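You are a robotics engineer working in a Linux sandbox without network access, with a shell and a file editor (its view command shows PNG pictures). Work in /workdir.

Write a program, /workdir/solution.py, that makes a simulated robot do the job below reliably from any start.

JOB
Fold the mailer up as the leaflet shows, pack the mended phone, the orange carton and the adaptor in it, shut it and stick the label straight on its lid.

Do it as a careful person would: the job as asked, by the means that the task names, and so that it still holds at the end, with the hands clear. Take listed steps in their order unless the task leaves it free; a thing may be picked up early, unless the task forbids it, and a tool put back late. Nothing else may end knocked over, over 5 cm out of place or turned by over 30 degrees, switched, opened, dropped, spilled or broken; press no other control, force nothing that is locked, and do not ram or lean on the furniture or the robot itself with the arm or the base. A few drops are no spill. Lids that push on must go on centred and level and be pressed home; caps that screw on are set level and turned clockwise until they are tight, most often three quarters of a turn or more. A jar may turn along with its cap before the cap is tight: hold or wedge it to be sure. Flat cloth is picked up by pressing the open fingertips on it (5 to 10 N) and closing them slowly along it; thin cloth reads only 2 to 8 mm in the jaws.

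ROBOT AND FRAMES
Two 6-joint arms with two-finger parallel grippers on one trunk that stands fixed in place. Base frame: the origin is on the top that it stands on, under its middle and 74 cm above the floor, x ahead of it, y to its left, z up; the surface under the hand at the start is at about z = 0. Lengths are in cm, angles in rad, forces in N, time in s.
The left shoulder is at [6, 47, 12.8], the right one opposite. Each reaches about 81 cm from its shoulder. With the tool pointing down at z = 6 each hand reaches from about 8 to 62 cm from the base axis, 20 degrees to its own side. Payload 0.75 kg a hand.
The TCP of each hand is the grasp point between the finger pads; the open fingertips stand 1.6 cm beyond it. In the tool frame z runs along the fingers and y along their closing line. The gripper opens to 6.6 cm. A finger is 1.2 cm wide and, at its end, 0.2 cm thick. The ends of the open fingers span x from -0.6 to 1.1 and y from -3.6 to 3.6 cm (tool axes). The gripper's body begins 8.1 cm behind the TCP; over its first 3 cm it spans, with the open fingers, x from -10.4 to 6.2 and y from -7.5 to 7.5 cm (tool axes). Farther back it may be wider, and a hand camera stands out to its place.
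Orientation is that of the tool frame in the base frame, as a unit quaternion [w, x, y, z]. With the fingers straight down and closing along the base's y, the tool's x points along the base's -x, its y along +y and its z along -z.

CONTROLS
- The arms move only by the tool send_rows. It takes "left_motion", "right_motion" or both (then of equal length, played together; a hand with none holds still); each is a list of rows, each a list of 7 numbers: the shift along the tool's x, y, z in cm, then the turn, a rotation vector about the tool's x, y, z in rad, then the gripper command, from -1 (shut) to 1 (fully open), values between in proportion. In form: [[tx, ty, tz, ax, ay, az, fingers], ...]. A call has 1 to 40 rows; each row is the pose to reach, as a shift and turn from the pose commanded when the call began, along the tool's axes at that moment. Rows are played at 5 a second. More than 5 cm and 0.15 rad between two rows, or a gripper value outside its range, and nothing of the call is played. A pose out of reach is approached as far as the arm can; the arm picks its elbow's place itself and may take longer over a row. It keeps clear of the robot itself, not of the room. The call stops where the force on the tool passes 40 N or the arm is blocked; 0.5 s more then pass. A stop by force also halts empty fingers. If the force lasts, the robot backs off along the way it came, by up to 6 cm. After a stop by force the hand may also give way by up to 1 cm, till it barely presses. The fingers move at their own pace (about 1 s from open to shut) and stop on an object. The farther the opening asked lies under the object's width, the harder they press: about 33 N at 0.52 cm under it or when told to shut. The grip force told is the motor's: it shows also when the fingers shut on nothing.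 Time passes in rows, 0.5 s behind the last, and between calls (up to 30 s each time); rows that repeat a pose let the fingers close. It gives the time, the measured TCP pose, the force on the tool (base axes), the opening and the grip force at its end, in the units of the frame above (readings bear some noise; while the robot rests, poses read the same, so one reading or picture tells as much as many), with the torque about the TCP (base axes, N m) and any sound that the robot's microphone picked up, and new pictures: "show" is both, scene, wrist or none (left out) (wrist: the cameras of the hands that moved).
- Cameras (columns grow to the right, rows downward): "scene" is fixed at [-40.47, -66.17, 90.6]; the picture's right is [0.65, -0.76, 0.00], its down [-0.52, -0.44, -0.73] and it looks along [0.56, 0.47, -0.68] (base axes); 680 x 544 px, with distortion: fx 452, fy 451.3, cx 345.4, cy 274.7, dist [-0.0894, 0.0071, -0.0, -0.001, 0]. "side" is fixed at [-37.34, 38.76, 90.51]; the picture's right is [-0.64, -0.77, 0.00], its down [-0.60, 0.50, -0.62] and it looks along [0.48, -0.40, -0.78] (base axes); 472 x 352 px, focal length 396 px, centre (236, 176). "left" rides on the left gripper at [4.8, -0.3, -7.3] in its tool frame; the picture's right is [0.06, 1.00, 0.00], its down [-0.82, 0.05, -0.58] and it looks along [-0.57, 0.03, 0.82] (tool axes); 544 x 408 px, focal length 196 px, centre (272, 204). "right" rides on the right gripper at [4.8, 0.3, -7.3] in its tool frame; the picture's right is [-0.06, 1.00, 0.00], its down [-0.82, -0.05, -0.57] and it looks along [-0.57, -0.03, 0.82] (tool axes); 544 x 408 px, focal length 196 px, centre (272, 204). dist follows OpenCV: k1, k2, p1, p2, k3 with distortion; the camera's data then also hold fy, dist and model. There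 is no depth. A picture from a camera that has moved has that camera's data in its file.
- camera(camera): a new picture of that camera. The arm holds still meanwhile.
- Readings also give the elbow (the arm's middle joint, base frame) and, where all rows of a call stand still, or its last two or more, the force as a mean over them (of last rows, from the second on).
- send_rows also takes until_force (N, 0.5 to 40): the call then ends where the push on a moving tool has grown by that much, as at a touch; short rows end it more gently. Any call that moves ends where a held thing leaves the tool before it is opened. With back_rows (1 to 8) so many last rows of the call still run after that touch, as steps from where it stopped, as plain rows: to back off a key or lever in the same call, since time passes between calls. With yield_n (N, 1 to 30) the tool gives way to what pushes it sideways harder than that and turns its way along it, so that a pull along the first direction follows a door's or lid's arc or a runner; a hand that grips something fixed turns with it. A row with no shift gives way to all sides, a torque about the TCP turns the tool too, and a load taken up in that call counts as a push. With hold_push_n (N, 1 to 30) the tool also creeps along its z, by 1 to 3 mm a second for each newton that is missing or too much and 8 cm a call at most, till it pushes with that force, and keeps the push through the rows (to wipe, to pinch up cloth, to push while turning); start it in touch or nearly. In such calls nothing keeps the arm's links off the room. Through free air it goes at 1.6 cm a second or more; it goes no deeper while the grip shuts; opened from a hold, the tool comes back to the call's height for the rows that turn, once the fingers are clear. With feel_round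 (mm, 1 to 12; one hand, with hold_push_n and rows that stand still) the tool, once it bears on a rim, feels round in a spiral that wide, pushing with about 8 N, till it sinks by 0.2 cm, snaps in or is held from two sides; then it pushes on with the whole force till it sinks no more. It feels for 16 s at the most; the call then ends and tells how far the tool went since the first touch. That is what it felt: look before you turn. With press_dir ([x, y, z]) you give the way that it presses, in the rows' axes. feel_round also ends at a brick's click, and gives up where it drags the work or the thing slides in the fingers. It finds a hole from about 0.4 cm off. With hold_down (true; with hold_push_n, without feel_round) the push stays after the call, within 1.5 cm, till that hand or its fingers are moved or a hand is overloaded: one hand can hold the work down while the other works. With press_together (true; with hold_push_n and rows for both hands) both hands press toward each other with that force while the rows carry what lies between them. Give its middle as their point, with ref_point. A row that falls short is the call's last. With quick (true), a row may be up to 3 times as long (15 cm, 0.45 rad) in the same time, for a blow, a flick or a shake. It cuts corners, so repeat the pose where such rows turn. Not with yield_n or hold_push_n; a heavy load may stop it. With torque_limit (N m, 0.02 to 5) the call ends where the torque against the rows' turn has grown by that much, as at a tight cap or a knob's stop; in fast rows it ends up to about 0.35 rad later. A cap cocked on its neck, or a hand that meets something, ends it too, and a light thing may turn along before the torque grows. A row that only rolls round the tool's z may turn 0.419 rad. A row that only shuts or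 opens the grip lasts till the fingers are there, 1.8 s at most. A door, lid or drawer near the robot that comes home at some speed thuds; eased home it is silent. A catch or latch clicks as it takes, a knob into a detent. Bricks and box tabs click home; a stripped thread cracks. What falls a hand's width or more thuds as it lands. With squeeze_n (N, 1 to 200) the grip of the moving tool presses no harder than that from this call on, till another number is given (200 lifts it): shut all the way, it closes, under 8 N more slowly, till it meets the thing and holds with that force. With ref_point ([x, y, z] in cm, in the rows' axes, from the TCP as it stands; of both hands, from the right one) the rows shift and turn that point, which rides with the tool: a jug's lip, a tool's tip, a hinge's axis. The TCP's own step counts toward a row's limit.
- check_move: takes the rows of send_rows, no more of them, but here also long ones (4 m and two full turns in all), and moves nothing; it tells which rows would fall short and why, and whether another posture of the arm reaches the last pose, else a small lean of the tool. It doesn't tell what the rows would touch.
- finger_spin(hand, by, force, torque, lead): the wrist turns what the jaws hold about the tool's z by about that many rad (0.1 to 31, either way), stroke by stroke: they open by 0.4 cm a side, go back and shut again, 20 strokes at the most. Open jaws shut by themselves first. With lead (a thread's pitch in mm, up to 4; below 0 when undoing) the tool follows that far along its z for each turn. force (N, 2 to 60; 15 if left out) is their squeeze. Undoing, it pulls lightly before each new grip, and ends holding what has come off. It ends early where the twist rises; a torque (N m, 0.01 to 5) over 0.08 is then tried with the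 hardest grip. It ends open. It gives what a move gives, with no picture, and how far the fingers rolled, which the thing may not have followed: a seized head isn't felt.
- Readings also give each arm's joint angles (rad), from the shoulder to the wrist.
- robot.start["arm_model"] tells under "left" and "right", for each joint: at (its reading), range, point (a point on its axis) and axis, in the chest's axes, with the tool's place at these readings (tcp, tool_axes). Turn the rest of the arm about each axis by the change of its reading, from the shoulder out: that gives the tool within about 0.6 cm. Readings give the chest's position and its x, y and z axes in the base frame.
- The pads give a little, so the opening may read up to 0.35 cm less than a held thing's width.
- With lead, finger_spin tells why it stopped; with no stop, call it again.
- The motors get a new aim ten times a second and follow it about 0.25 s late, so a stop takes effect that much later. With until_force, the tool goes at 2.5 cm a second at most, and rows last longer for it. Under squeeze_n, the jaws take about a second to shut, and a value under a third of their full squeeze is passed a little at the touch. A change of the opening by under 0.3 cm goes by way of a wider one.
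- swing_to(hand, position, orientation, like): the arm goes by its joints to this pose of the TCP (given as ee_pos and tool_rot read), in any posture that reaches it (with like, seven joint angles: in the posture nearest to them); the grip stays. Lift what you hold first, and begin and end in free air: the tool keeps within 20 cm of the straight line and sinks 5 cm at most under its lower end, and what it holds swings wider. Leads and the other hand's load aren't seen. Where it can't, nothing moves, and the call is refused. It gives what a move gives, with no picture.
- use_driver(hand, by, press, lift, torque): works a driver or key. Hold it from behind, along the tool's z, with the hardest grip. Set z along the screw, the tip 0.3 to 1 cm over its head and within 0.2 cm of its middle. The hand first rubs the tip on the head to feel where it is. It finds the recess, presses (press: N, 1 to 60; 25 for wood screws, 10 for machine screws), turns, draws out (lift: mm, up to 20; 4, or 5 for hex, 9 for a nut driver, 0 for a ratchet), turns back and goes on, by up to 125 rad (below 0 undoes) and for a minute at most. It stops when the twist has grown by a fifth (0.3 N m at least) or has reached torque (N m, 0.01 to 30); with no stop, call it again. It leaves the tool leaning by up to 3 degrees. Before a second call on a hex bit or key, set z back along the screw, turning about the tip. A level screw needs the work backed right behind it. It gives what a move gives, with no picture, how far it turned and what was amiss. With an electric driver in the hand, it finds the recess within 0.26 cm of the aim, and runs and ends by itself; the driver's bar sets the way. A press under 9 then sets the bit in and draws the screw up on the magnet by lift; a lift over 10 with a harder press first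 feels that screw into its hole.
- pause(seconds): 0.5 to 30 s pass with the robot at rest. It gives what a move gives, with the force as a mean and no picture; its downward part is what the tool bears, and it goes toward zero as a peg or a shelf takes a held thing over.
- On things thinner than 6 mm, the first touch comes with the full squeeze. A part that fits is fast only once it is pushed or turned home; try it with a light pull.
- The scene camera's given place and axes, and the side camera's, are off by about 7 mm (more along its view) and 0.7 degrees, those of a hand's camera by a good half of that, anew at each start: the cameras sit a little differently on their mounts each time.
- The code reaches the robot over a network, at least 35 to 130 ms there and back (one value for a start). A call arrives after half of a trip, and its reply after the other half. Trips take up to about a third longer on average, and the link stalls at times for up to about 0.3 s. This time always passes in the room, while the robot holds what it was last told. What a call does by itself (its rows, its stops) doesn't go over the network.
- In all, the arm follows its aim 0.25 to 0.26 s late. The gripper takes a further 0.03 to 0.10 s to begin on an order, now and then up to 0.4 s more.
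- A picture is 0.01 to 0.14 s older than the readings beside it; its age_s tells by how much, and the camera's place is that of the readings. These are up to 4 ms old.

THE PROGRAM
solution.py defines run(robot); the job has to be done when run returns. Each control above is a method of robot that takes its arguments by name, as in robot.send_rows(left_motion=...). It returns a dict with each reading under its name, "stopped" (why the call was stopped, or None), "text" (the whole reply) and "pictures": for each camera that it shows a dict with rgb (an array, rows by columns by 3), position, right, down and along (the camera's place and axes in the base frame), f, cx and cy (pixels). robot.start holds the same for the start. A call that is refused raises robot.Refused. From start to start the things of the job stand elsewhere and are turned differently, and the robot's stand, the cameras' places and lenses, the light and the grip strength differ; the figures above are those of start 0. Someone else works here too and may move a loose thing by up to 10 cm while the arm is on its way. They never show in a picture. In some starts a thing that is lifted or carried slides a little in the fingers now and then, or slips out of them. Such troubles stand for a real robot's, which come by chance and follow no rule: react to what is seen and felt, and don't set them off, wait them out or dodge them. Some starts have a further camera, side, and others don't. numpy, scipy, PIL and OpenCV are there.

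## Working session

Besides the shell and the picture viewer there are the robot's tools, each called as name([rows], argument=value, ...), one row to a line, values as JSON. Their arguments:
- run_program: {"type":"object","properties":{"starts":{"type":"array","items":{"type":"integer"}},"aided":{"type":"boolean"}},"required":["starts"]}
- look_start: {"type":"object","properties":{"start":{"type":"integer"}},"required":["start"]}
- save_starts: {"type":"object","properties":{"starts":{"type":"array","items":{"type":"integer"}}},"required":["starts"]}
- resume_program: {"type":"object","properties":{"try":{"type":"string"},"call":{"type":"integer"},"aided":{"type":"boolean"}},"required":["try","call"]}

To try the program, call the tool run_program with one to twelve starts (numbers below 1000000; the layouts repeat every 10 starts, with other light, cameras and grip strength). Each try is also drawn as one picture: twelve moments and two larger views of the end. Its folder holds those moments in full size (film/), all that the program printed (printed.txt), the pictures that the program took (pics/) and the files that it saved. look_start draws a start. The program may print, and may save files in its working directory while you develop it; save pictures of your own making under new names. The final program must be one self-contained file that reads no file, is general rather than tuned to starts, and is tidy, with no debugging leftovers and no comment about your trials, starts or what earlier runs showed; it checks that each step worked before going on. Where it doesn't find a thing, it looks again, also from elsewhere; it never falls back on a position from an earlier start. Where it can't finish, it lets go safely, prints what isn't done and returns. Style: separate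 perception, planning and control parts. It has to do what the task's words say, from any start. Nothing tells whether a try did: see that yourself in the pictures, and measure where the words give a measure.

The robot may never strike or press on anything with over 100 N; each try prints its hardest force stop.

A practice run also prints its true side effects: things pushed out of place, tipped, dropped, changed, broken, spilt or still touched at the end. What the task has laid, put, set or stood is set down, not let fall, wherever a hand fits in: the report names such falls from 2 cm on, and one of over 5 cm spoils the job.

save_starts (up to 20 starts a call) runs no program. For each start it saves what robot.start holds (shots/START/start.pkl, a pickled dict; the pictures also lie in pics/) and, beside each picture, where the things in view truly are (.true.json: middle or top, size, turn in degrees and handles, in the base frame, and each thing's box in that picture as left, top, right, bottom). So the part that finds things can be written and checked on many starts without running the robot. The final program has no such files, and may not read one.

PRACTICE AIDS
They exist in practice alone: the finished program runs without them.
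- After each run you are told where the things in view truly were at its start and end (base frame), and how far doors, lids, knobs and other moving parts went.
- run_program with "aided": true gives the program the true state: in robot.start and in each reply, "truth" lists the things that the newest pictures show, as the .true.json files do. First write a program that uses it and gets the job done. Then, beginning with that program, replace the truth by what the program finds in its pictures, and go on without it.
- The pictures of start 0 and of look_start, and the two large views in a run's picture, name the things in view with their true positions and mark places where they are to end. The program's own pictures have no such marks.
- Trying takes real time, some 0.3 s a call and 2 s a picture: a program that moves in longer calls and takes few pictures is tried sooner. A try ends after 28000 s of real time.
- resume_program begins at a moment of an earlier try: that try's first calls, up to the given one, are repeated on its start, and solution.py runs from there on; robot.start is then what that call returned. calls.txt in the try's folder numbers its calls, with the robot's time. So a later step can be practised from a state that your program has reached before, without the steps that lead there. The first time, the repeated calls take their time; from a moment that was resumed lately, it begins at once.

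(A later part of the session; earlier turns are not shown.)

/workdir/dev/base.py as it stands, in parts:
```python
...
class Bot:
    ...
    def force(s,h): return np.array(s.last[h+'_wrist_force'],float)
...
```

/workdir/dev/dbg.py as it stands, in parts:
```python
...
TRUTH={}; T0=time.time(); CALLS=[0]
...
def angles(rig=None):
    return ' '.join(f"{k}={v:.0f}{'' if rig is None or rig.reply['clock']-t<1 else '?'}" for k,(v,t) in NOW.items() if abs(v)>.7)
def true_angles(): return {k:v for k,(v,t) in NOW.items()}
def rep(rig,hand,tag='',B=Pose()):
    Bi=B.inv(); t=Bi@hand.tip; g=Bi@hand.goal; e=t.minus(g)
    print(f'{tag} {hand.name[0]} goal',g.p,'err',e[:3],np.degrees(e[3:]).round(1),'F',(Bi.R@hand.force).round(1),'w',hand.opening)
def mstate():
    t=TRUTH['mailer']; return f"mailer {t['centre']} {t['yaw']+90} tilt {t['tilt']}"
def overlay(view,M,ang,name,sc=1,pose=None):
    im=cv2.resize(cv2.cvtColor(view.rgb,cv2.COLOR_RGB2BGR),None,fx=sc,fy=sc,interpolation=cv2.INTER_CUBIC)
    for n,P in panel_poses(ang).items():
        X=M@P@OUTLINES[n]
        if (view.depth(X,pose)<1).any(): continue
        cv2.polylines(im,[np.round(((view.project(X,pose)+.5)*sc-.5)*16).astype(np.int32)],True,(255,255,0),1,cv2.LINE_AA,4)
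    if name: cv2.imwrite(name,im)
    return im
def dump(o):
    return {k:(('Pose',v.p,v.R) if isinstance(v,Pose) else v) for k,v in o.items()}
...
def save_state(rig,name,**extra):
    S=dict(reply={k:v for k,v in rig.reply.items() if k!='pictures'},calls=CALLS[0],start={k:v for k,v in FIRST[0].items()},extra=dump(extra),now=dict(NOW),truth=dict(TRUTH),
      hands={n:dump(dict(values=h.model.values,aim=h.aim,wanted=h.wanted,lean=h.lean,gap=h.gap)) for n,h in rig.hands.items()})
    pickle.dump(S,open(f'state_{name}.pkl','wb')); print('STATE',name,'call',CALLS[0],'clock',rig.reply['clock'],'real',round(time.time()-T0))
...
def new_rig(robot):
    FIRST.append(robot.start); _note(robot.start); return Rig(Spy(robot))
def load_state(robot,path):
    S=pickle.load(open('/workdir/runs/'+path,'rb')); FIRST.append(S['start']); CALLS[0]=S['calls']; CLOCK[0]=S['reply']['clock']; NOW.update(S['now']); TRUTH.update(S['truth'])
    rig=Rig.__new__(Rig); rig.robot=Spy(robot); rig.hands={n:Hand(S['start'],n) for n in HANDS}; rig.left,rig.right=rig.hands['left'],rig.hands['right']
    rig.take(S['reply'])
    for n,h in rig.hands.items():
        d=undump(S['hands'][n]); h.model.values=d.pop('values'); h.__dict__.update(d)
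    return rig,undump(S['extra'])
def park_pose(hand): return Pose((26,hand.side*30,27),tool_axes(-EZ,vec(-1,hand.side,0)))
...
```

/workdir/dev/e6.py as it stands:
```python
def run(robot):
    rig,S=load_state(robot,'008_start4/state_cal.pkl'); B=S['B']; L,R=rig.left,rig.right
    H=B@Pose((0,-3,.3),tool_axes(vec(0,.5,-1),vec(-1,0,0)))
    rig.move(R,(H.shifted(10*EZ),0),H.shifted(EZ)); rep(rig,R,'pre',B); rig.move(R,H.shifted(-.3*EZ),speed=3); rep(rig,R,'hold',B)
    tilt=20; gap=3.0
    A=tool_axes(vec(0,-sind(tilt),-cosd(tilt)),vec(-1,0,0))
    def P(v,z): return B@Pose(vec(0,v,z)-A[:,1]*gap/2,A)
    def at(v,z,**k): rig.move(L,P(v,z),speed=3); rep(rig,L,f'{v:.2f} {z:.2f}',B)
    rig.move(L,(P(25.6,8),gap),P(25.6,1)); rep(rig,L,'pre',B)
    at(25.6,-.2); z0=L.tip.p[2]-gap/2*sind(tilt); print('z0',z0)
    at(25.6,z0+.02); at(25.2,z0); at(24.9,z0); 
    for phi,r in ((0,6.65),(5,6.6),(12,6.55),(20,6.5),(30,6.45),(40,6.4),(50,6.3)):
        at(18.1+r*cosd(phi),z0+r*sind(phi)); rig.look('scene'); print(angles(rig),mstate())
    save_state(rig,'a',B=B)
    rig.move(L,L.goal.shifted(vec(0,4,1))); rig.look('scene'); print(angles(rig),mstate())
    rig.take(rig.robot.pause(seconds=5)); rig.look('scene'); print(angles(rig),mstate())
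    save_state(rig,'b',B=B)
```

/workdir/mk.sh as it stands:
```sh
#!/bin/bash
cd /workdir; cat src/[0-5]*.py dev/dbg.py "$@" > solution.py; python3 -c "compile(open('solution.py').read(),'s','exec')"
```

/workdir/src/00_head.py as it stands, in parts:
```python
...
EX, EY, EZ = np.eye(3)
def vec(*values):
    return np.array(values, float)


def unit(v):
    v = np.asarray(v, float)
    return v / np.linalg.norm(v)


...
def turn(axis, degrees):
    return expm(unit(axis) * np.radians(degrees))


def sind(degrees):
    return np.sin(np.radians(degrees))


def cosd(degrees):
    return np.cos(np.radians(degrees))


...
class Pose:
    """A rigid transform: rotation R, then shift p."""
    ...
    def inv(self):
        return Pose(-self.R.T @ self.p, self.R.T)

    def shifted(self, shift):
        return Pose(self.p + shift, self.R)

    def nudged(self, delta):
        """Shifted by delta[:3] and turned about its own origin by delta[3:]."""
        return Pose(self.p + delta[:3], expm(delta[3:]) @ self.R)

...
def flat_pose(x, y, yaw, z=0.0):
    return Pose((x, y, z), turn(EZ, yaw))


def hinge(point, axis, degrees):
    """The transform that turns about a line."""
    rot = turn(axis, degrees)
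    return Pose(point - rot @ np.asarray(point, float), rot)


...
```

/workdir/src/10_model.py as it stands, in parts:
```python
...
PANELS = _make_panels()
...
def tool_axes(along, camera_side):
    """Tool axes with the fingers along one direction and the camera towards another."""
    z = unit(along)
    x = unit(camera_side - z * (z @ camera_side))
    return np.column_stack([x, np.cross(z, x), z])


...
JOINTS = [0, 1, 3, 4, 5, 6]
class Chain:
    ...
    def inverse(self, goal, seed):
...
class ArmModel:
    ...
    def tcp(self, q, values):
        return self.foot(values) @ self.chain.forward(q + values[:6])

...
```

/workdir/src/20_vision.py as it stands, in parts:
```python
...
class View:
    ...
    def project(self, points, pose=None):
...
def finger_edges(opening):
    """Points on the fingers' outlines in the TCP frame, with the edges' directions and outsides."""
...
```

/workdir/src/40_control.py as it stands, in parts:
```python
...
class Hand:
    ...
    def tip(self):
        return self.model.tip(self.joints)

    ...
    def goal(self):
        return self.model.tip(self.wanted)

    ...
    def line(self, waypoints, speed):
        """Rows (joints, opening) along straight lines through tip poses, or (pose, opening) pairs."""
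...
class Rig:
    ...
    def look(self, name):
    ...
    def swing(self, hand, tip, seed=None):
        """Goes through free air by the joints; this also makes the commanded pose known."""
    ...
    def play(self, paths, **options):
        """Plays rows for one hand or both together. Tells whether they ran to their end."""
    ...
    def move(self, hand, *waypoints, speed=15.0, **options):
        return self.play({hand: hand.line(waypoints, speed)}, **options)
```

View /workdir/pics/a.png

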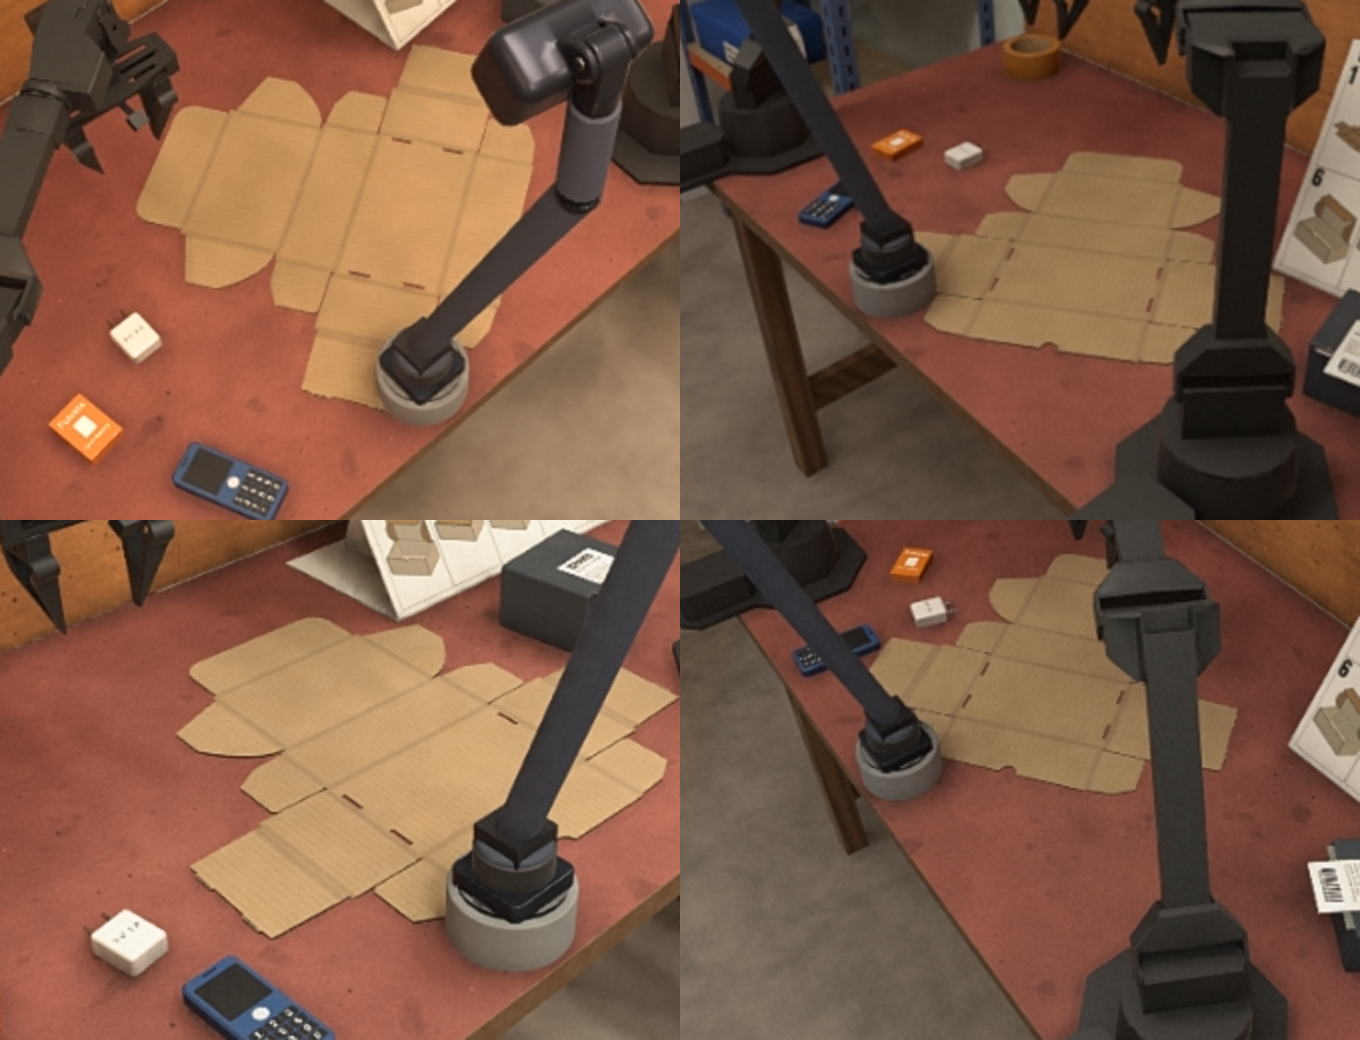

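```bash
cd /workdir && cat >> dev/dbg.py <<'E'
def true_pose():
    t=TRUTH['mailer']; return flat_pose(*t['centre'][:2],t['yaw']+90)
def see(rig,tag='',cam='scene'):
    v=rig.look(cam); print('  ==',tag,angles(rig),'|',mstate()); return v
def lean(side,tilt,fwd=0,cam=1):
    """body leans to own side by tilt, to the front by fwd; camera (+x) side towards cam*u"""
    return tool_axes(vec(np.tan(np.radians(fwd)),-side*np.tan(np.radians(tilt)),-1),vec(cam,0,0))
E
cat > dev/e7.py <<'E'
def run(robot):
    rig,S=load_state(robot,'008_start4/state_cal.pkl'); B=S['B']; L,R=rig.left,rig.right
    H={h:Pose((0,h.side*8,.3),lean(h.side,25)) for h in (L,R)}
    def both(f,speed=15): 
        rig.play({h:h.line(f(h),speed) for h in (L,R)})
        for h in (L,R): rep(rig,h,'',B)
    both(lambda h:[(B@H[h].shifted(vec(0,h.side*6,10)),0),B@H[h].shifted(EZ)])
    both(lambda h:[B@H[h].shifted(-.3*EZ)],3)
    see(rig)
    for T in (flat_pose(2,1,5),flat_pose(1,.5,-5),flat_pose(2.5,1,0)):
        both(lambda h:[B@T@H[h].shifted(-.3*EZ)],3); see(rig)
    both(lambda h:[h.goal.shifted(2*EZ)],5); see(rig)
    B=true_pose()
    save_state(rig,'a',B=B)
    rig.move(L,B@Pose((2,7,1.3),lean(1,25))); rig.move(L,L.goal.shifted(-1.4*EZ),speed=3); rep(rig,L,'hold',B)
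    A=lean(-1,25)
    def at(u,z,**k): rig.move(R,B@Pose((u-.5,-6,z),A),speed=3); rep(rig,R,f'{u:.2f} {z:.2f}',B)
    rig.move(R,B@Pose((-14.6,-6,3),A),B@Pose((-14.6,-6,1),A))
    at(-14.1,-.2); z0=R.tip.p[2]; print('z0',z0)
    at(-14.1,z0+.02); at(-13.3,z0)
    for phi,r in ((0,6.7),(10,6.6),(25,6.6),(40,6.6),(50,6.6)):
        at(-6.15-r*cosd(phi),z0+r*sind(phi)); see(rig)
    rig.move(R,R.goal.shifted(vec(-3,0,0))); see(rig)
    save_state(rig,'b',B=B)
E
./mk.sh dev/e7.py
```

```text
(no output)
```

resume_program(try="008_start4", call=24, aided=true)

```text
start 4: the program ran to its end; ended at 79 s after 29 calls; force stops 0; side effects: send box is still touched; picture: runs/012_start4/film.png
truly, at the start (base frame, cm): mailer middle [17.5, -6.2, 0.2], turned -90.0 degrees; mended phone middle [5.6, 23.2, 0.8], turned -80.0 degrees; mailer inside top [17.9, -6.2, 0.3], turned -90.0 degrees; orange carton middle [15.2, 32.7, 0.8], turned -48.0 degrees; adaptor middle [33.2, 15.6, 1.1], turned -78.0 degrees; label middle [29.4, -33.5, 7.5], turned -90.0 degrees; mailer lid middle [36.8, -6.2, 0.2], turned to -0.0 degrees (shut 90.0, open 0.0); mailer back wall middle [27.3, -6.2, 0.2], turned to -0.0 degrees (shut 90.0, open 0.0); mailer right lid wing middle [36.8, -18.0, 0.2], turned to 0.0 degrees (shut 90.0, open 0.0); mailer tuck flap middle [46.0, -6.2, 0.2], turned to -0.0 degrees (shut 90.0, open 0.0); mailer right back ear middle [27.1, -18.9, 0.2], turned to 0.0 degrees (shut 90.0, open 0.0); mailer left lid wing middle [36.8, 5.7, 0.2], turned to 0.0 degrees (shut 90.0, open 0.0); brown tape roll middle [54.5, 40.0, 2.4], turned -90.0 degrees; mailer left back ear middle [27.1, 6.6, 0.2], turned to 0.0 degrees (shut 90.0, open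 0.0); mailer right outer wall middle [17.5, -20.1, 0.2], turned to 0.0 degrees (shut 90.0, open 0.0); label feeder middle [33.2, -33.4, 3.8], turned -90.0 degrees
truly, at the end (base frame, cm): mailer middle [17.8, -6.0, 0.2], turned -91.0 degrees; mended phone middle [5.6, 23.2, 0.8], turned -80.0 degrees; mailer inside top [18.2, -6.0, 0.3], turned -91.0 degrees; orange carton middle [15.2, 32.7, 0.8], turned -48.0 degrees; adaptor middle [33.2, 15.6, 1.1], turned -78.0 degrees; label middle [29.4, -33.5, 7.5], turned -90.0 degrees; mailer left outer wall middle [18.0, 7.9, 0.2], turned to 0.0 degrees (shut 90.0, open 0.0); mailer left back ear middle [27.5, 6.6, 0.2], turned to 0.0 degrees (shut 90.0, open 0.0); mailer right front ear middle [8.0, -18.6, 0.2], turned to 0.0 degrees (shut 90.0, open 0.0); mailer left wall top middle [18.1, 11.8, 0.2], turned to -0.0 degrees (shut 90.0, open 0.0); mailer front wall middle [8.1, -5.9, 0.2], turned to 0.0 degrees (shut 90.0, open 0.0); mailer back wall middle [27.5, -6.2, 0.2], turned to 0.0 degrees (shut 90.0, open 0.0); mailer left front ear middle [8.4, 6.9, 0.2], turned to 0.0 degrees (shut 90.0, open 0.0); mailer left inner wall middle [18.1, 15.6, 0.2], turned to -0.0 degrees (shut 90.0, open 0.0); mailer right outer wall middle [17.6, -19.9, 0.2], turned to 0.0 degrees (shut 90.0, open 0.0); mailer left lid wing middle [37.2, 5.5, 0.2], turned to 0.0 degrees (shut 90.0, open 0.0)
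truly, parts that move: mailer lid turns from 90 (shut) to 0 (open) degrees: -0 at the start, -0 to -0 on the way, -0 at the end; mailer back wall turns from 90 (shut) to 0 (open) degrees: -0 at the start, -0 to -0 on the way, 0 at the end; mailer right lid wing turns from 90 (shut) to 0 (open) degrees: 0 at the start, 0 to 0 on the way, 0 at the end; mailer tuck flap turns from 90 (shut) to 0 (open) degrees: -0 at the start, -0 to -0 on the way, -0 at the end; mailer right back ear turns from 90 (shut) to 0 (open) degrees: 0 at the start, 0 to 0 on the way, 0 at the end; mailer left lid wing turns from 90 (shut) to 0 (open) degrees: 0 at the start, 0 to 0 on the way, 0 at the end; mailer left back ear turns from 90 (shut) to 0 (open) degrees: 0 at the start, 0 to 0 on the way, 0 at the end; mailer right outer wall turns from 90 (shut) to 0 (open) degrees: 0 at the start, 0 to 0 on the way, 0 at the end
   1.3] err [0.11 0.08 0.25] [ 0.3 -0.4 -0.1] F [-2.2 -5.9  2.2] w 0.0
 l goal [-0.  8.  0.] err [-0.26 -0.11  0.2 ] [-0.5 -0.  -0.4] F [-1.1  2.4 11.4] w 0.0
 r goal [ 0. -8.  0.] err [ 0.   -0.01  0.15] [ 0.1 -0.3  0.1] F [ 1.5 -0.4  4.8] w 0.0
  ==   | mailer [17.5, -6.2, 0.2] 0.0 tilt 0
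 l goal [1.3  8.97 0.  ] err [-0.25 -0.32  0.22] [-0.4 -0.2 -0.7] F [  3.6 -12.2  -2.7] w 0.0
 r goal [ 2.7  -6.97  0.  ] err [0.14 0.22 0.24] [ 0.3 -0.  -0. ] F [-4.1 -6.6  0.7] w 0.0
  ==   | mailer [17.8, -6.0, 0.2] 0.0 tilt 0
 l goal [1.7  8.47 0.  ] err [-0.14 -0.15  0.21] [-0.5 -0.1 -0.2] F [-5.2 10.5  5.2] w 0.0
 r goal [ 0.3  -7.47  0.  ] err [0.42 0.12 0.15] [ 0.6 -0.2 -0.3] F [ 5.2  6.9 -3. ] w 0.0
  ==   | mailer [17.7, -6.1, 0.2] -1.0 tilt 0
 l goal [2.5 9.  0. ] err [-0.24 -0.24  0.23] [-0.4 -0.4 -0.4] F [  3.5 -11.6  -2.5] w 0.0
 r goal [ 2.5 -7.   0. ] err [0.13 0.21 0.23] [ 0.4  0.  -0.2] F [-2.7 -5.6  1.6] w 0.0
  ==   | mailer [17.8, -6.0, 0.2] -1.0 tilt 0
 l goal [2.5 9.  2. ] err [ 0.06 -0.06  0.06] [-0.1 -0.  -0.1] F [-0.1  0.5 -8.8] w 0.0
 r goal [ 2.5 -7.   2. ] err [0.16 0.19 0.03] [ 0.1 -0.1 -0. ] F [ 0.5  1.4 -6.9] w 0.0
  ==   | mailer [17.8, -6.0, 0.2] -1.0 tilt 0
STATE a call 35 clock 63.9 real 38
hold l goal [ 2.   7.  -0.1] err [-0.08 -0.18  0.29] [-0.5 -0.  -0.3] F [ 1.1 -1.1  7.8] w 0.0
-14.10 -0.20 r goal [-14.6  -6.   -0.2] err [0.03 0.03 0.19] [ 0.2 -0.1  0. ] F [-0.3  2.3  5.7] w 0.0
z0 -0.008111961285883318
-14.10 0.01 r goal [-14.6   -6.     0.01] err [0.   0.12 0.29] [0.2 0.  0.1] F [-0.7  1.2 -6.1] w 0.0
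-13.30 -0.01 r goal [-13.8   -6.    -0.01] err [-0.05 -0.01  0.11] [0.4 0.2 0.1] F [-2.4  8.8 -4. ] w 0.0
-12.85 -0.01 r goal [-13.35  -6.    -0.01] err [-0.25 -0.02  0.09] [0.4 0.2 0.4] F [-2.2  8.8 -3.7] w 0.0
  ==   | mailer [17.8, -6.0, 0.2] -1.0 tilt 0
-12.65 1.14 r goal [-13.15  -6.     1.14] err [-0.02  0.25  0.09] [0.3 0.1 0.2] F [-1.3 -0.1 -8.2] w 0.0
  ==   | mailer [17.8, -6.0, 0.2] -1.0 tilt 0
-12.13 2.78 r goal [-12.63  -6.     2.78] err [-0.01  0.12  0.19] [0.6 0.1 0.1] F [-1.2  1.7 -7.8] w 0.0
  ==   | mailer [17.8, -6.0, 0.2] -1.0 tilt 0
-11.21 4.23 r goal [-11.71  -6.     4.23] err [-0.    0.2   0.22] [0.5 0.3 0.1] F [-0.4  1.6 -7.7] w 0.0
  ==   | mailer [17.8, -6.0, 0.2] -1.0 tilt 0
-10.39 5.05 r goal [-10.89  -6.     5.05] err [-0.1   0.18  0.19] [0.5 0.3 0.1] F [-1.   1.4 -7.9] w 0.0
  ==   | mailer [17.8, -6.0, 0.2] -1.0 tilt 0
  ==   | mailer [17.8, -6.0, 0.2] -1.0 tilt 0
STATE b call 53 clock 79.0 real 76
```

```bash
cd /workdir && cat > dev/e8.py <<'E'
def poke(rig,hand,B,panel,edge,out,cam,angle,tilt=20,follow=0.0,gap=3.0,bite=0.5):
    _,point,axis,_=PANELS[panel]; point,axis=vec(*point,0),vec(*axis,0); out=unit(vec(*out,0)); edge=vec(*edge,0)
    A=tool_axes(-out*sind(tilt)-EZ*cosd(tilt),cam*np.cross(EZ,out))
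    s=np.sign(A[:,1]@out); F=Pose((0,-s*gap/2,0))
    def P(d,z,phi=0): 
        H=hinge(point,axis,phi); return B@Pose(H@(edge+out*d)+EZ*z,turn(axis,phi*follow)@A)@F
    def where(): p=(B.inv()@hand.tip@F.inv()).p; return (p-edge)@out,p[2]
    rig.move(hand,(P(.6,7),gap),P(.6,1)); rig.move(hand,P(.6,-.3),speed=3); d,z0=where(); print('down',d,z0,hand.force)
    rig.move(hand,P(-bite,z0-.12),speed=2); d,z=where(); print('in',d,z,hand.force)
    for phis in ((3,6,9,12),(16,20,25,30),np.linspace(35,angle,4)):
        rig.move(hand,*[P(d-bite,z0,phi) for phi in phis],speed=5); rep(rig,hand,'',B); see(rig)
    rig.move(hand,P(1.5,z0,angle),speed=5); see(rig,'released')
def run(robot):
    rig,S=load_state(robot,'008_start4/state_cal.pkl'); B=S['B']; L,R=rig.left,rig.right
    H={h:Pose((13.8,h.side*12.3,0),lean(h.side,12)) for h in (L,R)}
    def both(f,speed=15): 
        rig.play({h:h.line(f(h),speed) for h in (L,R)})
        for h in (L,R): rep(rig,h,'',B)
    both(lambda h:[(B@H[h].shifted(vec(0,h.side*3,10)),0),B@H[h].shifted(EZ)])
    both(lambda h:[B@H[h].shifted(-.3*EZ)],3)
    z={h:h.tip.p[2]-.15 for h in (L,R)}
    for T in (flat_pose(2,1,8),flat_pose(3.5,1.5,0)):
        both(lambda h:[B@T@H[h].shifted(z[h]*EZ)],3); see(rig)
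    both(lambda h:[h.goal.shifted(3*EZ)],5); see(rig)
    B=true_pose()
    save_state(rig,'a',B=B)
    rig.move(L,B@Pose((4,7,1.3),lean(1,25))); rig.move(L,L.goal.shifted(-1.6*EZ),speed=3); rep(rig,L,'hold',B)
    poke(rig,R,B,'front',(-13.25,-7),(-1,0),-1*-1,50)
    save_state(rig,'b',B=B)
E
./mk.sh dev/e8.py
```

```text
(no output)
```

resume_program(try="008_start4", call=24, aided=true)

```text
start 4: the program ran to its end; ended at 79 s after 21 calls; force stops 0; side effects: send box is still touched; picture: runs/013_start4/film.png
truly, at the start (base frame, cm): mailer middle [17.5, -6.2, 0.2], turned -90.0 degrees; mended phone middle [5.6, 23.2, 0.8], turned -80.0 degrees; mailer inside top [17.9, -6.2, 0.3], turned -90.0 degrees; orange carton middle [15.2, 32.7, 0.8], turned -48.0 degrees; adaptor middle [33.2, 15.6, 1.1], turned -78.0 degrees; label middle [29.4, -33.5, 7.5], turned -90.0 degrees; mailer lid middle [36.8, -6.2, 0.2], turned to -0.0 degrees (shut 90.0, open 0.0); mailer back wall middle [27.3, -6.2, 0.2], turned to -0.0 degrees (shut 90.0, open 0.0); mailer right lid wing middle [36.8, -18.0, 0.2], turned to 0.0 degrees (shut 90.0, open 0.0); mailer tuck flap middle [46.0, -6.2, 0.2], turned to -0.0 degrees (shut 90.0, open 0.0); mailer right back ear middle [27.1, -18.9, 0.2], turned to 0.0 degrees (shut 90.0, open 0.0); mailer left lid wing middle [36.8, 5.7, 0.2], turned to 0.0 degrees (shut 90.0, open 0.0); brown tape roll middle [54.5, 40.0, 2.4], turned -90.0 degrees; mailer left back ear middle [27.1, 6.6, 0.2], turned to 0.0 degrees (shut 90.0, open 0.0); mailer right outer wall middle [17.5, -20.1, 0.2], turned to 0.0 degrees (shut 90.0, open 0.0); label feeder middle [33.2, -33.4, 3.8], turned -90.0 degrees
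truly, at the end (base frame, cm): mailer middle [20.9, -5.1, 0.2], turned -89.0 degrees; mended phone middle [5.6, 23.2, 0.8], turned -80.0 degrees; mailer inside top [21.3, -5.1, 0.3], turned -89.0 degrees; orange carton middle [15.2, 32.7, 0.8], turned -48.0 degrees; adaptor middle [33.2, 15.6, 1.1], turned -78.0 degrees; label middle [29.4, -33.5, 7.5], turned -90.0 degrees; mailer left outer wall middle [20.7, 8.8, 0.2], turned to 0.0 degrees (shut 90.0, open 0.0); mailer left back ear middle [30.3, 7.8, 0.2], turned to 0.0 degrees (shut 90.0, open 0.0); mailer back wall middle [30.7, -5.0, 0.2], turned to 0.0 degrees (shut 90.0, open 0.0); mailer right front ear middle [11.6, -18.0, 0.2], turned to 0.0 degrees (shut 90.0, open 0.0); mailer left wall top middle [20.6, 12.7, 0.2], turned to 0.0 degrees (shut 90.0, open 0.0); mailer front wall middle [11.3, -5.3, 0.2], turned to -0.0 degrees (shut 90.0, open 0.0); mailer left front ear middle [11.2, 7.5, 0.2], turned to 0.0 degrees (shut 90.0, open 0.0); mailer left inner wall middle [20.6, 16.5, 0.2], turned to 0.0 degrees (shut 90.0, open 0.0); mailer right outer wall middle [21.2, -19.0, 0.2], turned to 0.0 degrees (shut 90.0, open 0.0); mailer left lid wing middle [40.0, 7.1, 0.2], turned to 0.0 degrees (shut 90.0, open 0.0)
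truly, parts that move: mailer lid turns from 90 (shut) to 0 (open) degrees: -0 at the start, -0 to -0 on the way, 0 at the end; mailer back wall turns from 90 (shut) to 0 (open) degrees: -0 at the start, -0 to -0 on the way, 0 at the end; mailer right lid wing turns from 90 (shut) to 0 (open) degrees: 0 at the start, 0 to 0 on the way, 0 at the end; mailer tuck flap turns from 90 (shut) to 0 (open) degrees: -0 at the start, -0 to -0 on the way, -0 at the end; mailer right back ear turns from 90 (shut) to 0 (open) degrees: 0 at the start, 0 to 0 on the way, 0 at the end; mailer left lid wing turns from 90 (shut) to 0 (open) degrees: 0 at the start, 0 to 0 on the way, 0 at the end; mailer left back ear turns from 90 (shut) to 0 (open) degrees: 0 at the start, 0 to 0 on the way, 0 at the end; mailer right outer wall turns from 90 (shut) to 0 (open) degrees: 0 at the start, 0 to 0 on the way, 0 at the end
 l goal [13.8 12.3  1. ] err [-0.08 -0.06  0.03] [-0.2 -0.   0.3] F [-4.1  6.7  2.5] w 0.0
 r goal [ 13.8 -12.3   1. ] err [-0.01 -0.12  0.08] [ 0.  -0.2 -0.1] F [1.9 1.4 4.4] w 0.0
 l goal [13.8 12.3 -0.3] err [-0.17  0.03  0.22] [-0.1  0.1 -0.1] F [-2.5  3.6 13.4] w 0.0
 r goal [ 13.8 -12.3  -0.3] err [ 0.05 -0.03  0.5 ] [ 0.1 -0.3 -0.2] F [ 2.8 -0.9 17.9] w 0.0
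 l goal [13.95 15.1  -0.23] err [-0.14 -0.26  0.17] [-0.6 -0.3 -0.2] F [  8.  -11.5  -3.1] w 0.0
 r goal [17.38 -9.26  0.05] err [-0.04  0.13  0.07] [ 0.1  0.1 -0.1] F [-8.2 -7.8  0.8] w 0.0
  ==   | mailer [19.4, -5.0, 0.2] 7.0 tilt 0
 l goal [17.3  13.8  -0.23] err [-0.64 -0.41  0.17] [-0.2  0.5 -0.6] F [-11.6  11.4   5.6] w 0.0
 r goal [ 17.3  -10.8    0.05] err [ 0.1  -0.06  0.06] [ 0.2 -0.2 -0. ] F [ 7.2  6.2 -3.2] w 0.0
  ==   | mailer [20.8, -5.1, 0.2] 1.0 tilt 0
 l goal [17.3  13.8   2.77] err [ 0.02 -0.02  0.08] [ 0.1 -0.   0.3] F [ 0.8 -2.2 -6.3] w 0.0
 r goal [ 17.3  -10.8    3.05] err [ 0.2  -0.01  0.08] [ 0.  -0.1 -0.2] F [ 0.5  0.8 -7.6] w 0.0
  ==   | mailer [20.9, -5.1, 0.2] 1.0 tilt 0
STATE a call 32 clock 63.0 real 34
hold l goal [ 4.   7.  -0.3] err [-0.06 -0.11  0.54] [-0.8 -0.  -0.3] F [-0.5  3.1 13. ] w 0.0
down 0.6730202898734792 -0.13694460785246432 [-0.5  1.9  6.3]
in -0.4388005524682814 -0.12800115013761726 [-1.4  2.2 -2.2]
 r goal [-10.77  -7.     1.66] err [0.05 0.15 0.02] [ 0.2 -0.1  0.2] F [-0.2  0.7 -7.2] w 2.98
  ==   | mailer [20.9, -5.1, 0.2] 1.0 tilt 0
 r goal [-10.08  -7.     3.46] err [0.05 0.22 0.07] [ 0.4 -0.   0.3] F [ 0.   0.9 -7.8] w 2.98
  ==   | mailer [20.9, -5.1, 0.2] 1.0 tilt 0
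 r goal [-8.7 -7.   5.1] err [0.1  0.27 0.02] [ 0.1 -0.1 -0. ] F [ 0.3  1.  -6.2] w 2.98
  ==   | mailer [20.9, -5.1, 0.2] 1.0 tilt 0
  == released  | mailer [20.9, -5.1, 0.2] 1.0 tilt 0
STATE b call 45 clock 79.0 real 68
```

```bash
cd /workdir && cat >> dev/dbg.py <<'E'
def show(rig,hand,M,name,ang=None,sc=2):
    v=rig.look(hand.name); im=overlay(v,M,true_angles() if ang is None else ang,None,sc)
    pts=hand.model.tcp(hand.joints,hand.model.values)@finger_edges(hand.opening)[0]
    for p in v.project(pts): cv2.circle(im,tuple(np.round((p+.5)*sc-.5).astype(int).tolist()),1,(0,255,0),-1)
    cv2.imwrite(name,im); return v
E
cat > dev/e9.py <<'E'
def run(robot):
    rig,S=load_state(robot,'013_start4/state_a.pkl'); B=S['B']; L,R=rig.left,rig.right; hand=R
    rig.move(L,B@Pose((4,7,1.3),lean(1,25))); rig.move(L,L.goal.shifted(-1.6*EZ),speed=3); rep(rig,L,'hold',B)
    out=vec(-1,0,0); edge=vec(-13.25,-7,0); tilt=20; gap=3
    A=tool_axes(-out*sind(tilt)-EZ*cosd(tilt),np.cross(EZ,out))
    s=np.sign(A[:,1]@out); F=Pose((0,-s*gap/2,0))
    def P(d,z): return B@Pose(edge+out*d+EZ*z,A)@F
    def where(): p=(B.inv()@hand.tip@F.inv()).p; return (p-edge)@out,p[2]
    rig.move(hand,(P(.6,7),gap),P(.6,1)); rig.move(hand,P(.6,-.25),speed=3)
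    show(rig,R,B,'v0.png')
    for d in (0,-.4,-.7,-1,-1.3,-1.6):
        rig.move(hand,P(d,-.25),speed=2); print(d,where(),hand.force)
        if where()[0]-d>.45: break
    show(rig,R,B,'v1.png'); print(mstate())
E
./mk.sh dev/e9.py
```

```text
(no output)
```

resume_program(try="013_start4", call=32, aided=true)

```text
start 4: the program ran to its end; ended at 76 s after 10 calls; force stops 0; side effects: send box is still touched; send box front is still touched; picture: runs/014_start4/film.png
truly, at the start (base frame, cm): mailer middle [17.5, -6.2, 0.2], turned -90.0 degrees; mended phone middle [5.6, 23.2, 0.8], turned -80.0 degrees; mailer inside top [17.9, -6.2, 0.3], turned -90.0 degrees; orange carton middle [15.2, 32.7, 0.8], turned -48.0 degrees; adaptor middle [33.2, 15.6, 1.1], turned -78.0 degrees; label middle [29.4, -33.5, 7.5], turned -90.0 degrees; mailer lid middle [36.8, -6.2, 0.2], turned to -0.0 degrees (shut 90.0, open 0.0); mailer back wall middle [27.3, -6.2, 0.2], turned to -0.0 degrees (shut 90.0, open 0.0); mailer right lid wing middle [36.8, -18.0, 0.2], turned to 0.0 degrees (shut 90.0, open 0.0); mailer tuck flap middle [46.0, -6.2, 0.2], turned to -0.0 degrees (shut 90.0, open 0.0); mailer right back ear middle [27.1, -18.9, 0.2], turned to 0.0 degrees (shut 90.0, open 0.0); mailer left lid wing middle [36.8, 5.7, 0.2], turned to 0.0 degrees (shut 90.0, open 0.0); brown tape roll middle [54.5, 40.0, 2.4], turned -90.0 degrees; mailer left back ear middle [27.1, 6.6, 0.2], turned to 0.0 degrees (shut 90.0, open 0.0); mailer right outer wall middle [17.5, -20.1, 0.2], turned to 0.0 degrees (shut 90.0, open 0.0); label feeder middle [33.2, -33.4, 3.8], turned -90.0 degrees
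truly, at the end (base frame, cm): mailer middle [20.9, -5.1, 0.2], turned -89.0 degrees; mended phone middle [5.6, 23.2, 0.8], turned -80.0 degrees; mailer inside top [21.3, -5.1, 0.3], turned -89.0 degrees; orange carton middle [15.2, 32.7, 0.8], turned -48.0 degrees; adaptor middle [33.2, 15.6, 1.1], turned -78.0 degrees; label middle [29.4, -33.5, 7.5], turned -90.0 degrees; mailer right front ear middle [11.6, -18.0, 0.2], turned to 0.0 degrees (shut 90.0, open 0.0); mailer left outer wall middle [20.7, 8.8, 0.2], turned to 0.0 degrees (shut 90.0, open 0.0); mailer front wall middle [11.3, -5.3, 0.2], turned to -0.0 degrees (shut 90.0, open 0.0); mailer left back ear middle [30.3, 7.8, 0.2], turned to 0.0 degrees (shut 90.0, open 0.0); mailer back wall middle [30.6, -5.0, 0.2], turned to 0.0 degrees (shut 90.0, open 0.0); mailer left wall top middle [20.6, 12.7, 0.2], turned to 0.0 degrees (shut 90.0, open 0.0); mailer left front ear middle [11.2, 7.5, 0.2], turned to 0.0 degrees (shut 90.0, open 0.0); mailer right outer wall middle [21.1, -19.0, 0.2], turned to 0.0 degrees (shut 90.0, open 0.0); mailer left inner wall middle [20.6, 16.5, 0.2], turned to 0.0 degrees (shut 90.0, open 0.0); mailer left lid wing middle [40.0, 7.0, 0.2], turned to 0.0 degrees (shut 90.0, open 0.0)
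truly, parts that move: mailer lid turns from 90 (shut) to 0 (open) degrees: -0 at the start, -0 to -0 on the way, -0 at the end; mailer back wall turns from 90 (shut) to 0 (open) degrees: -0 at the start, -0 to -0 on the way, 0 at the end; mailer right lid wing turns from 90 (shut) to 0 (open) degrees: 0 at the start, 0 to 0 on the way, 0 at the end; mailer tuck flap turns from 90 (shut) to 0 (open) degrees: -0 at the start, -0 to -0 on the way, -0 at the end; mailer right back ear turns from 90 (shut) to 0 (open) degrees: 0 at the start, 0 to 0 on the way, 0 at the end; mailer left lid wing turns from 90 (shut) to 0 (open) degrees: 0 at the start, 0 to 0 on the way, 0 at the end; mailer left back ear turns from 90 (shut) to 0 (open) degrees: 0 at the start, 0 to 0 on the way, 0 at the end; mailer right outer wall turns from 90 (shut) to 0 (open) degrees: 0 at the start, 0 to 0 on the way, 0 at the end
hold l goal [ 4.   7.  -0.3] err [ 0.01 -0.03  0.52] [-0.4 -0.2 -0.1] F [-0.5  4.  13.1] w 0.0
0 (np.float64(0.14706923926623006), np.float64(-0.1336471801138115)) [-3.   8.8 -3.3]
-0.4 (np.float64(-0.31211170858798454), np.float64(-0.1210756301363285)) [-2.5  8.9 -1.4]
-0.7 (np.float64(-0.31473780711007926), np.float64(-0.1204588405017456)) [-4.8  8.  -0.1]
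-1 (np.float64(-0.42617057190667396), np.float64(-0.12756862804163127)) [-5.   5.4  0.5]
mailer [20.9, -5.1, 0.2] 1.0 tilt 0
```

```bash
cd /workdir && ls runs/014_start4 && python3 - <<'E'
import cv2,numpy as np
ims=[cv2.imread(f'runs/014_start4/v{i}.png') for i in (0,1)]
cv2.imwrite('pics/a.png',np.vstack([im[100:600] for im in ims]))
E
```

```text
calls.txt
film
film.png
pics
printed.txt
solution.py
v0.png
v1.png
```

View /workdir/pics/a.png

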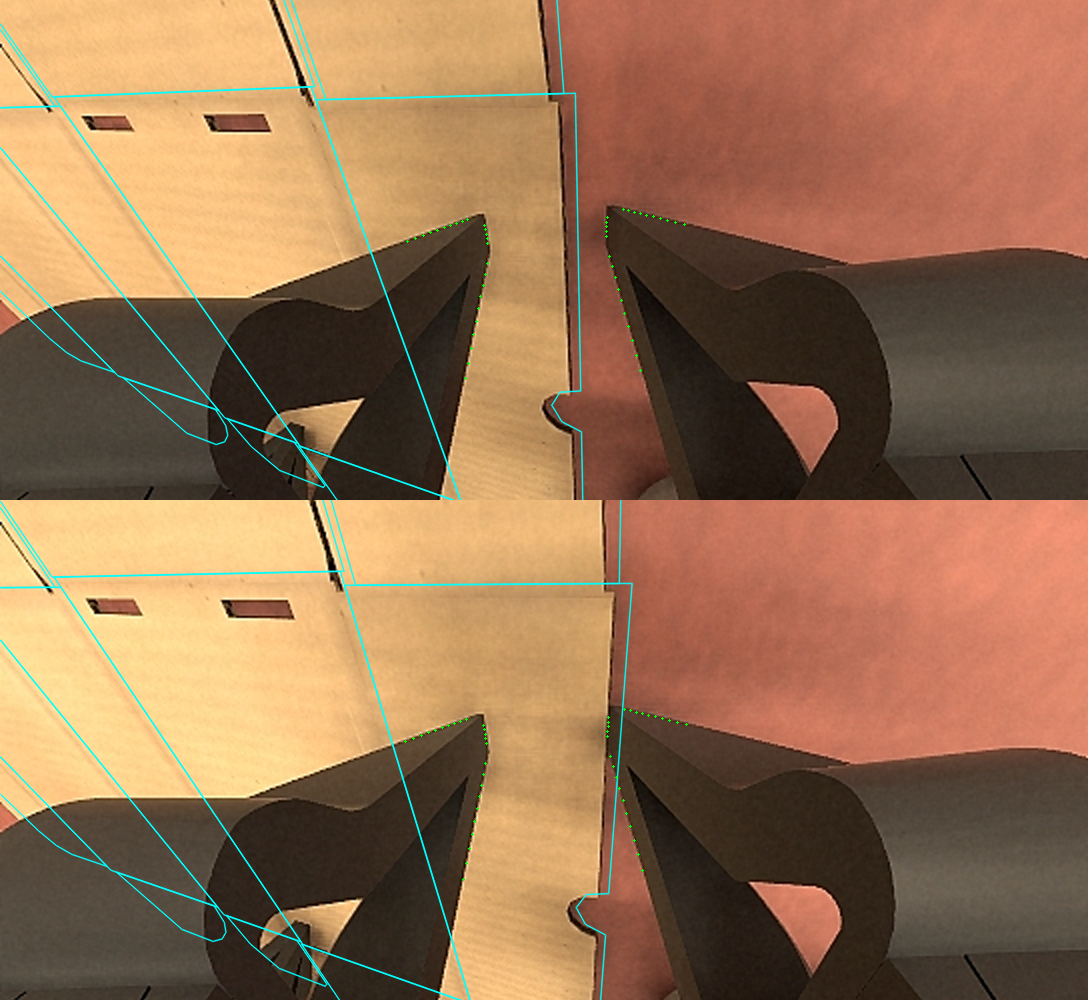

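```bash
cd /workdir && cat > dev/e10.py <<'E'
def run(robot):
    rig=new_rig(robot); L,R=rig.left,rig.right; LOG=[]
    rs=np.random.RandomState(1)
    def log():
        for h in (L,R):
            q=np.array(rig.reply[h.name+'_joint angles'])[JOINTS]
            LOG.append(dict(h=h.name,q=q,qp=h.joints.copy(),aim=h.chain.inverse(h.aim,h.wanted),wanted=h.wanted.copy(),lean=h.lean.copy(),F=h.force.copy(),M=vec(*rig.reply[h.name+'_moment'])))
    for h in (L,R): rig.swing(h,park_pose(h))
    for i in range(14):
        P={h:Pose((rs.uniform(12,45),h.side*rs.uniform(14,30),rs.uniform(15,24)),tool_axes(vec(rs.uniform(-.5,.5),-h.side*rs.uniform(0,.8),-1),turn(EZ,h.side*rs.uniform(-100,30))@(-EX)*1)) for h in (L,R)}
        rig.play({h:h.line([P[h]],20) for h in (L,R)}); log()
        for k in range(3):
            rig.play({h:h.line([h.goal.nudged(np.r_[rs.randn(3)*.8,rs.randn(3)*.02])],4) for h in (L,R)}); log()
    pickle.dump((LOG,{k:v for k,v in robot.start.items() if k!='pictures'}),open('log.pkl','wb'))
E
./mk.sh dev/e10.py
```

```text
(no output)
```

run_program(starts=[4,8], aided=true)

```text
start 4: the program ran to its end; ended at 93 s after 58 calls; force stops 0; side effects: none; picture: runs/015_start4/film.png
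truly, at the start (base frame, cm): mailer middle [17.5, -6.2, 0.2], turned -90.0 degrees; mended phone middle [5.6, 23.2, 0.8], turned -80.0 degrees; mailer inside top [17.9, -6.2, 0.3], turned -90.0 degrees; orange carton middle [15.2, 32.7, 0.8], turned -48.0 degrees; adaptor middle [33.2, 15.6, 1.1], turned -78.0 degrees; label middle [29.4, -33.5, 7.5], turned -90.0 degrees; mailer lid middle [36.8, -6.2, 0.2], turned to -0.0 degrees (shut 90.0, open 0.0); mailer back wall middle [27.3, -6.2, 0.2], turned to -0.0 degrees (shut 90.0, open 0.0); mailer right lid wing middle [36.8, -18.0, 0.2], turned to 0.0 degrees (shut 90.0, open 0.0); mailer tuck flap middle [46.0, -6.2, 0.2], turned to -0.0 degrees (shut 90.0, open 0.0); mailer right back ear middle [27.1, -18.9, 0.2], turned to 0.0 degrees (shut 90.0, open 0.0); mailer left lid wing middle [36.8, 5.7, 0.2], turned to 0.0 degrees (shut 90.0, open 0.0); brown tape roll middle [54.5, 40.0, 2.4], turned -90.0 degrees; mailer left back ear middle [27.1, 6.6, 0.2], turned to 0.0 degrees (shut 90.0, open 0.0); mailer right outer wall middle [17.5, -20.1, 0.2], turned to 0.0 degrees (shut 90.0, open 0.0); label feeder middle [33.2, -33.4, 3.8], turned -90.0 degrees
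truly, at the end (base frame, cm): mailer middle [17.5, -6.2, 0.2], turned -90.0 degrees; mended phone middle [5.6, 23.2, 0.8], turned -80.0 degrees; mailer inside top [17.9, -6.2, 0.3], turned -90.0 degrees; orange carton middle [15.2, 32.7, 0.8], turned -48.0 degrees; adaptor middle [33.2, 15.6, 1.1], turned -78.0 degrees; label middle [29.4, -33.5, 7.5], turned -90.0 degrees; mailer right outer wall middle [17.5, -20.1, 0.2], turned to 0.0 degrees (shut 90.0, open 0.0); mailer right back ear middle [27.1, -18.9, 0.2], turned to 0.0 degrees (shut 90.0, open 0.0); mailer right wall top middle [17.5, -23.9, 0.2], turned to 0.0 degrees (shut 90.0, open 0.0); mailer right inner wall middle [17.5, -27.8, 0.2], turned to 0.0 degrees (shut 90.0, open 0.0); mailer back wall middle [27.3, -6.2, 0.2], turned to -0.0 degrees (shut 90.0, open 0.0); mailer right front ear middle [8.0, -18.9, 0.2], turned to -0.0 degrees (shut 90.0, open 0.0); label feeder middle [33.2, -33.4, 3.8], turned -90.0 degrees; mailer right lid wing middle [36.8, -18.0, 0.2], turned to 0.0 degrees (shut 90.0, open 0.0); mailer front wall middle [7.9, -6.1, 0.2], turned to 0.0 degrees (shut 90.0, open 0.0); mailer lid middle [36.8, -6.2, 0.2], turned to -0.0 degrees (shut 90.0, open 0.0)
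truly, parts that move: mailer lid turns from 90 (shut) to 0 (open) degrees: -0 at the start, -0 to -0 on the way, -0 at the end; mailer back wall turns from 90 (shut) to 0 (open) degrees: -0 at the start, -0 to -0 on the way, -0 at the end; mailer right lid wing turns from 90 (shut) to 0 (open) degrees: 0 at the start, 0 to 0 on the way, 0 at the end; mailer tuck flap turns from 90 (shut) to 0 (open) degrees: -0 at the start, -0 to -0 on the way, -0 at the end; mailer right back ear turns from 90 (shut) to 0 (open) degrees: 0 at the start, 0 to 0 on the way, 0 at the end; mailer left lid wing turns from 90 (shut) to 0 (open) degrees: 0 at the start, 0 to 0 on the way, 0 at the end; mailer left back ear turns from 90 (shut) to 0 (open) degrees: 0 at the start, 0 to 0 on the way, 0 at the end; mailer right outer wall turns from 90 (shut) to 0 (open) degrees: 0 at the start, 0 to 0 on the way, 0 at the end

start 8: the program ran to its end; ended at 93 s after 58 calls; force stops 0; side effects: none; picture: runs/015_start8/film.png
truly, at the start (base frame, cm): mailer middle [17.7, -13.5, 0.2], turned -56.0 degrees; mended phone middle [4.7, 22.7, 0.8], turned -65.0 degrees; mailer inside top [18.0, -13.2, 0.3], turned -56.0 degrees; orange carton middle [19.8, 30.6, 0.8], turned -80.0 degrees; adaptor middle [25.9, 20.4, 1.1], turned -87.0 degrees; label middle [23.8, -50.4, 7.5], turned -77.0 degrees; mailer left lid wing middle [27.0, 7.2, 0.2], turned to 0.0 degrees (shut 90.0, open 0.0); mailer tuck flap middle [41.2, 2.5, 0.2], turned to -0.0 degrees (shut 90.0, open 0.0); mailer lid middle [33.6, -2.7, 0.2], turned to -0.0 degrees (shut 90.0, open 0.0); mailer left back ear middle [18.4, 2.5, 0.2], turned to 0.0 degrees (shut 90.0, open 0.0); mailer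 back wall middle [25.7, -8.0, 0.2], turned to -0.0 degrees (shut 90.0, open 0.0); mailer right back ear middle [32.8, -18.7, 0.2], turned to 0.0 degrees (shut 90.0, open 0.0); mailer right outer wall middle [25.5, -25.0, 0.2], turned to 0.0 degrees (shut 90.0, open 0.0); mailer right wall top middle [27.7, -28.2, 0.2], turned to 0.0 degrees (shut 90.0, open 0.0); mailer right lid wing middle [40.3, -12.5, 0.2], turned to 0.0 degrees (shut 90.0, open 0.0); mailer right inner wall middle [29.8, -31.4, 0.2], turned to 0.0 degrees (shut 90.0, open 0.0)
truly, at the end (base frame, cm): mailer middle [17.7, -13.5, 0.2], turned -56.0 degrees; mended phone middle [4.7, 22.7, 0.8], turned -65.0 degrees; mailer inside top [18.0, -13.2, 0.3], turned -56.0 degrees; orange carton middle [19.8, 30.6, 0.8], turned -80.0 degrees; adaptor middle [25.9, 20.4, 1.1], turned -87.0 degrees; label middle [23.8, -50.4, 7.5], turned -77.0 degrees; mailer right outer wall middle [25.5, -25.0, 0.2], turned to 0.0 degrees (shut 90.0, open 0.0); mailer back wall middle [25.7, -8.0, 0.2], turned to -0.0 degrees (shut 90.0, open 0.0); mailer right back ear middle [32.8, -18.7, 0.2], turned to 0.0 degrees (shut 90.0, open 0.0); mailer right wall top middle [27.7, -28.2, 0.2], turned to 0.0 degrees (shut 90.0, open 0.0); mailer front wall middle [9.7, -18.9, 0.2], turned to 0.0 degrees (shut 90.0, open 0.0); mailer right front ear middle [16.9, -29.4, 0.2], turned to -0.0 degrees (shut 90.0, open 0.0); mailer right inner wall middle [29.8, -31.4, 0.2], turned to 0.0 degrees (shut 90.0, open 0.0); mailer right lid wing middle [40.3, -12.5, 0.2], turned to 0.0 degrees (shut 90.0, open 0.0); mailer lid middle [33.6, -2.7, 0.2], turned to -0.0 degrees (shut 90.0, open 0.0); mailer left outer wall middle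 [9.9, -2.0, 0.2], turned to 0.0 degrees (shut 90.0, open 0.0)
truly, parts that move: mailer left lid wing turns from 90 (shut) to 0 (open) degrees: 0 at the start, 0 to 0 on the way, 0 at the end; mailer tuck flap turns from 90 (shut) to 0 (open) degrees: -0 at the start, -0 to -0 on the way, -0 at the end; mailer lid turns from 90 (shut) to 0 (open) degrees: -0 at the start, -0 to -0 on the way, -0 at the end; mailer left back ear turns from 90 (shut) to 0 (open) degrees: 0 at the start, 0 to 0 on the way, 0 at the end; mailer back wall turns from 90 (shut) to 0 (open) degrees: -0 at the start, -0 to -0 on the way, -0 at the end; mailer right back ear turns from 90 (shut) to 0 (open) degrees: 0 at the start, 0 to 0 on the way, 0 at the end; mailer right outer wall turns from 90 (shut) to 0 (open) degrees: 0 at the start, 0 to 0 on the way, 0 at the end; mailer right wall top turns from 90 (shut) to 0 (open) degrees: 0 at the start, 0 to 0 on the way, 0 at the end
```

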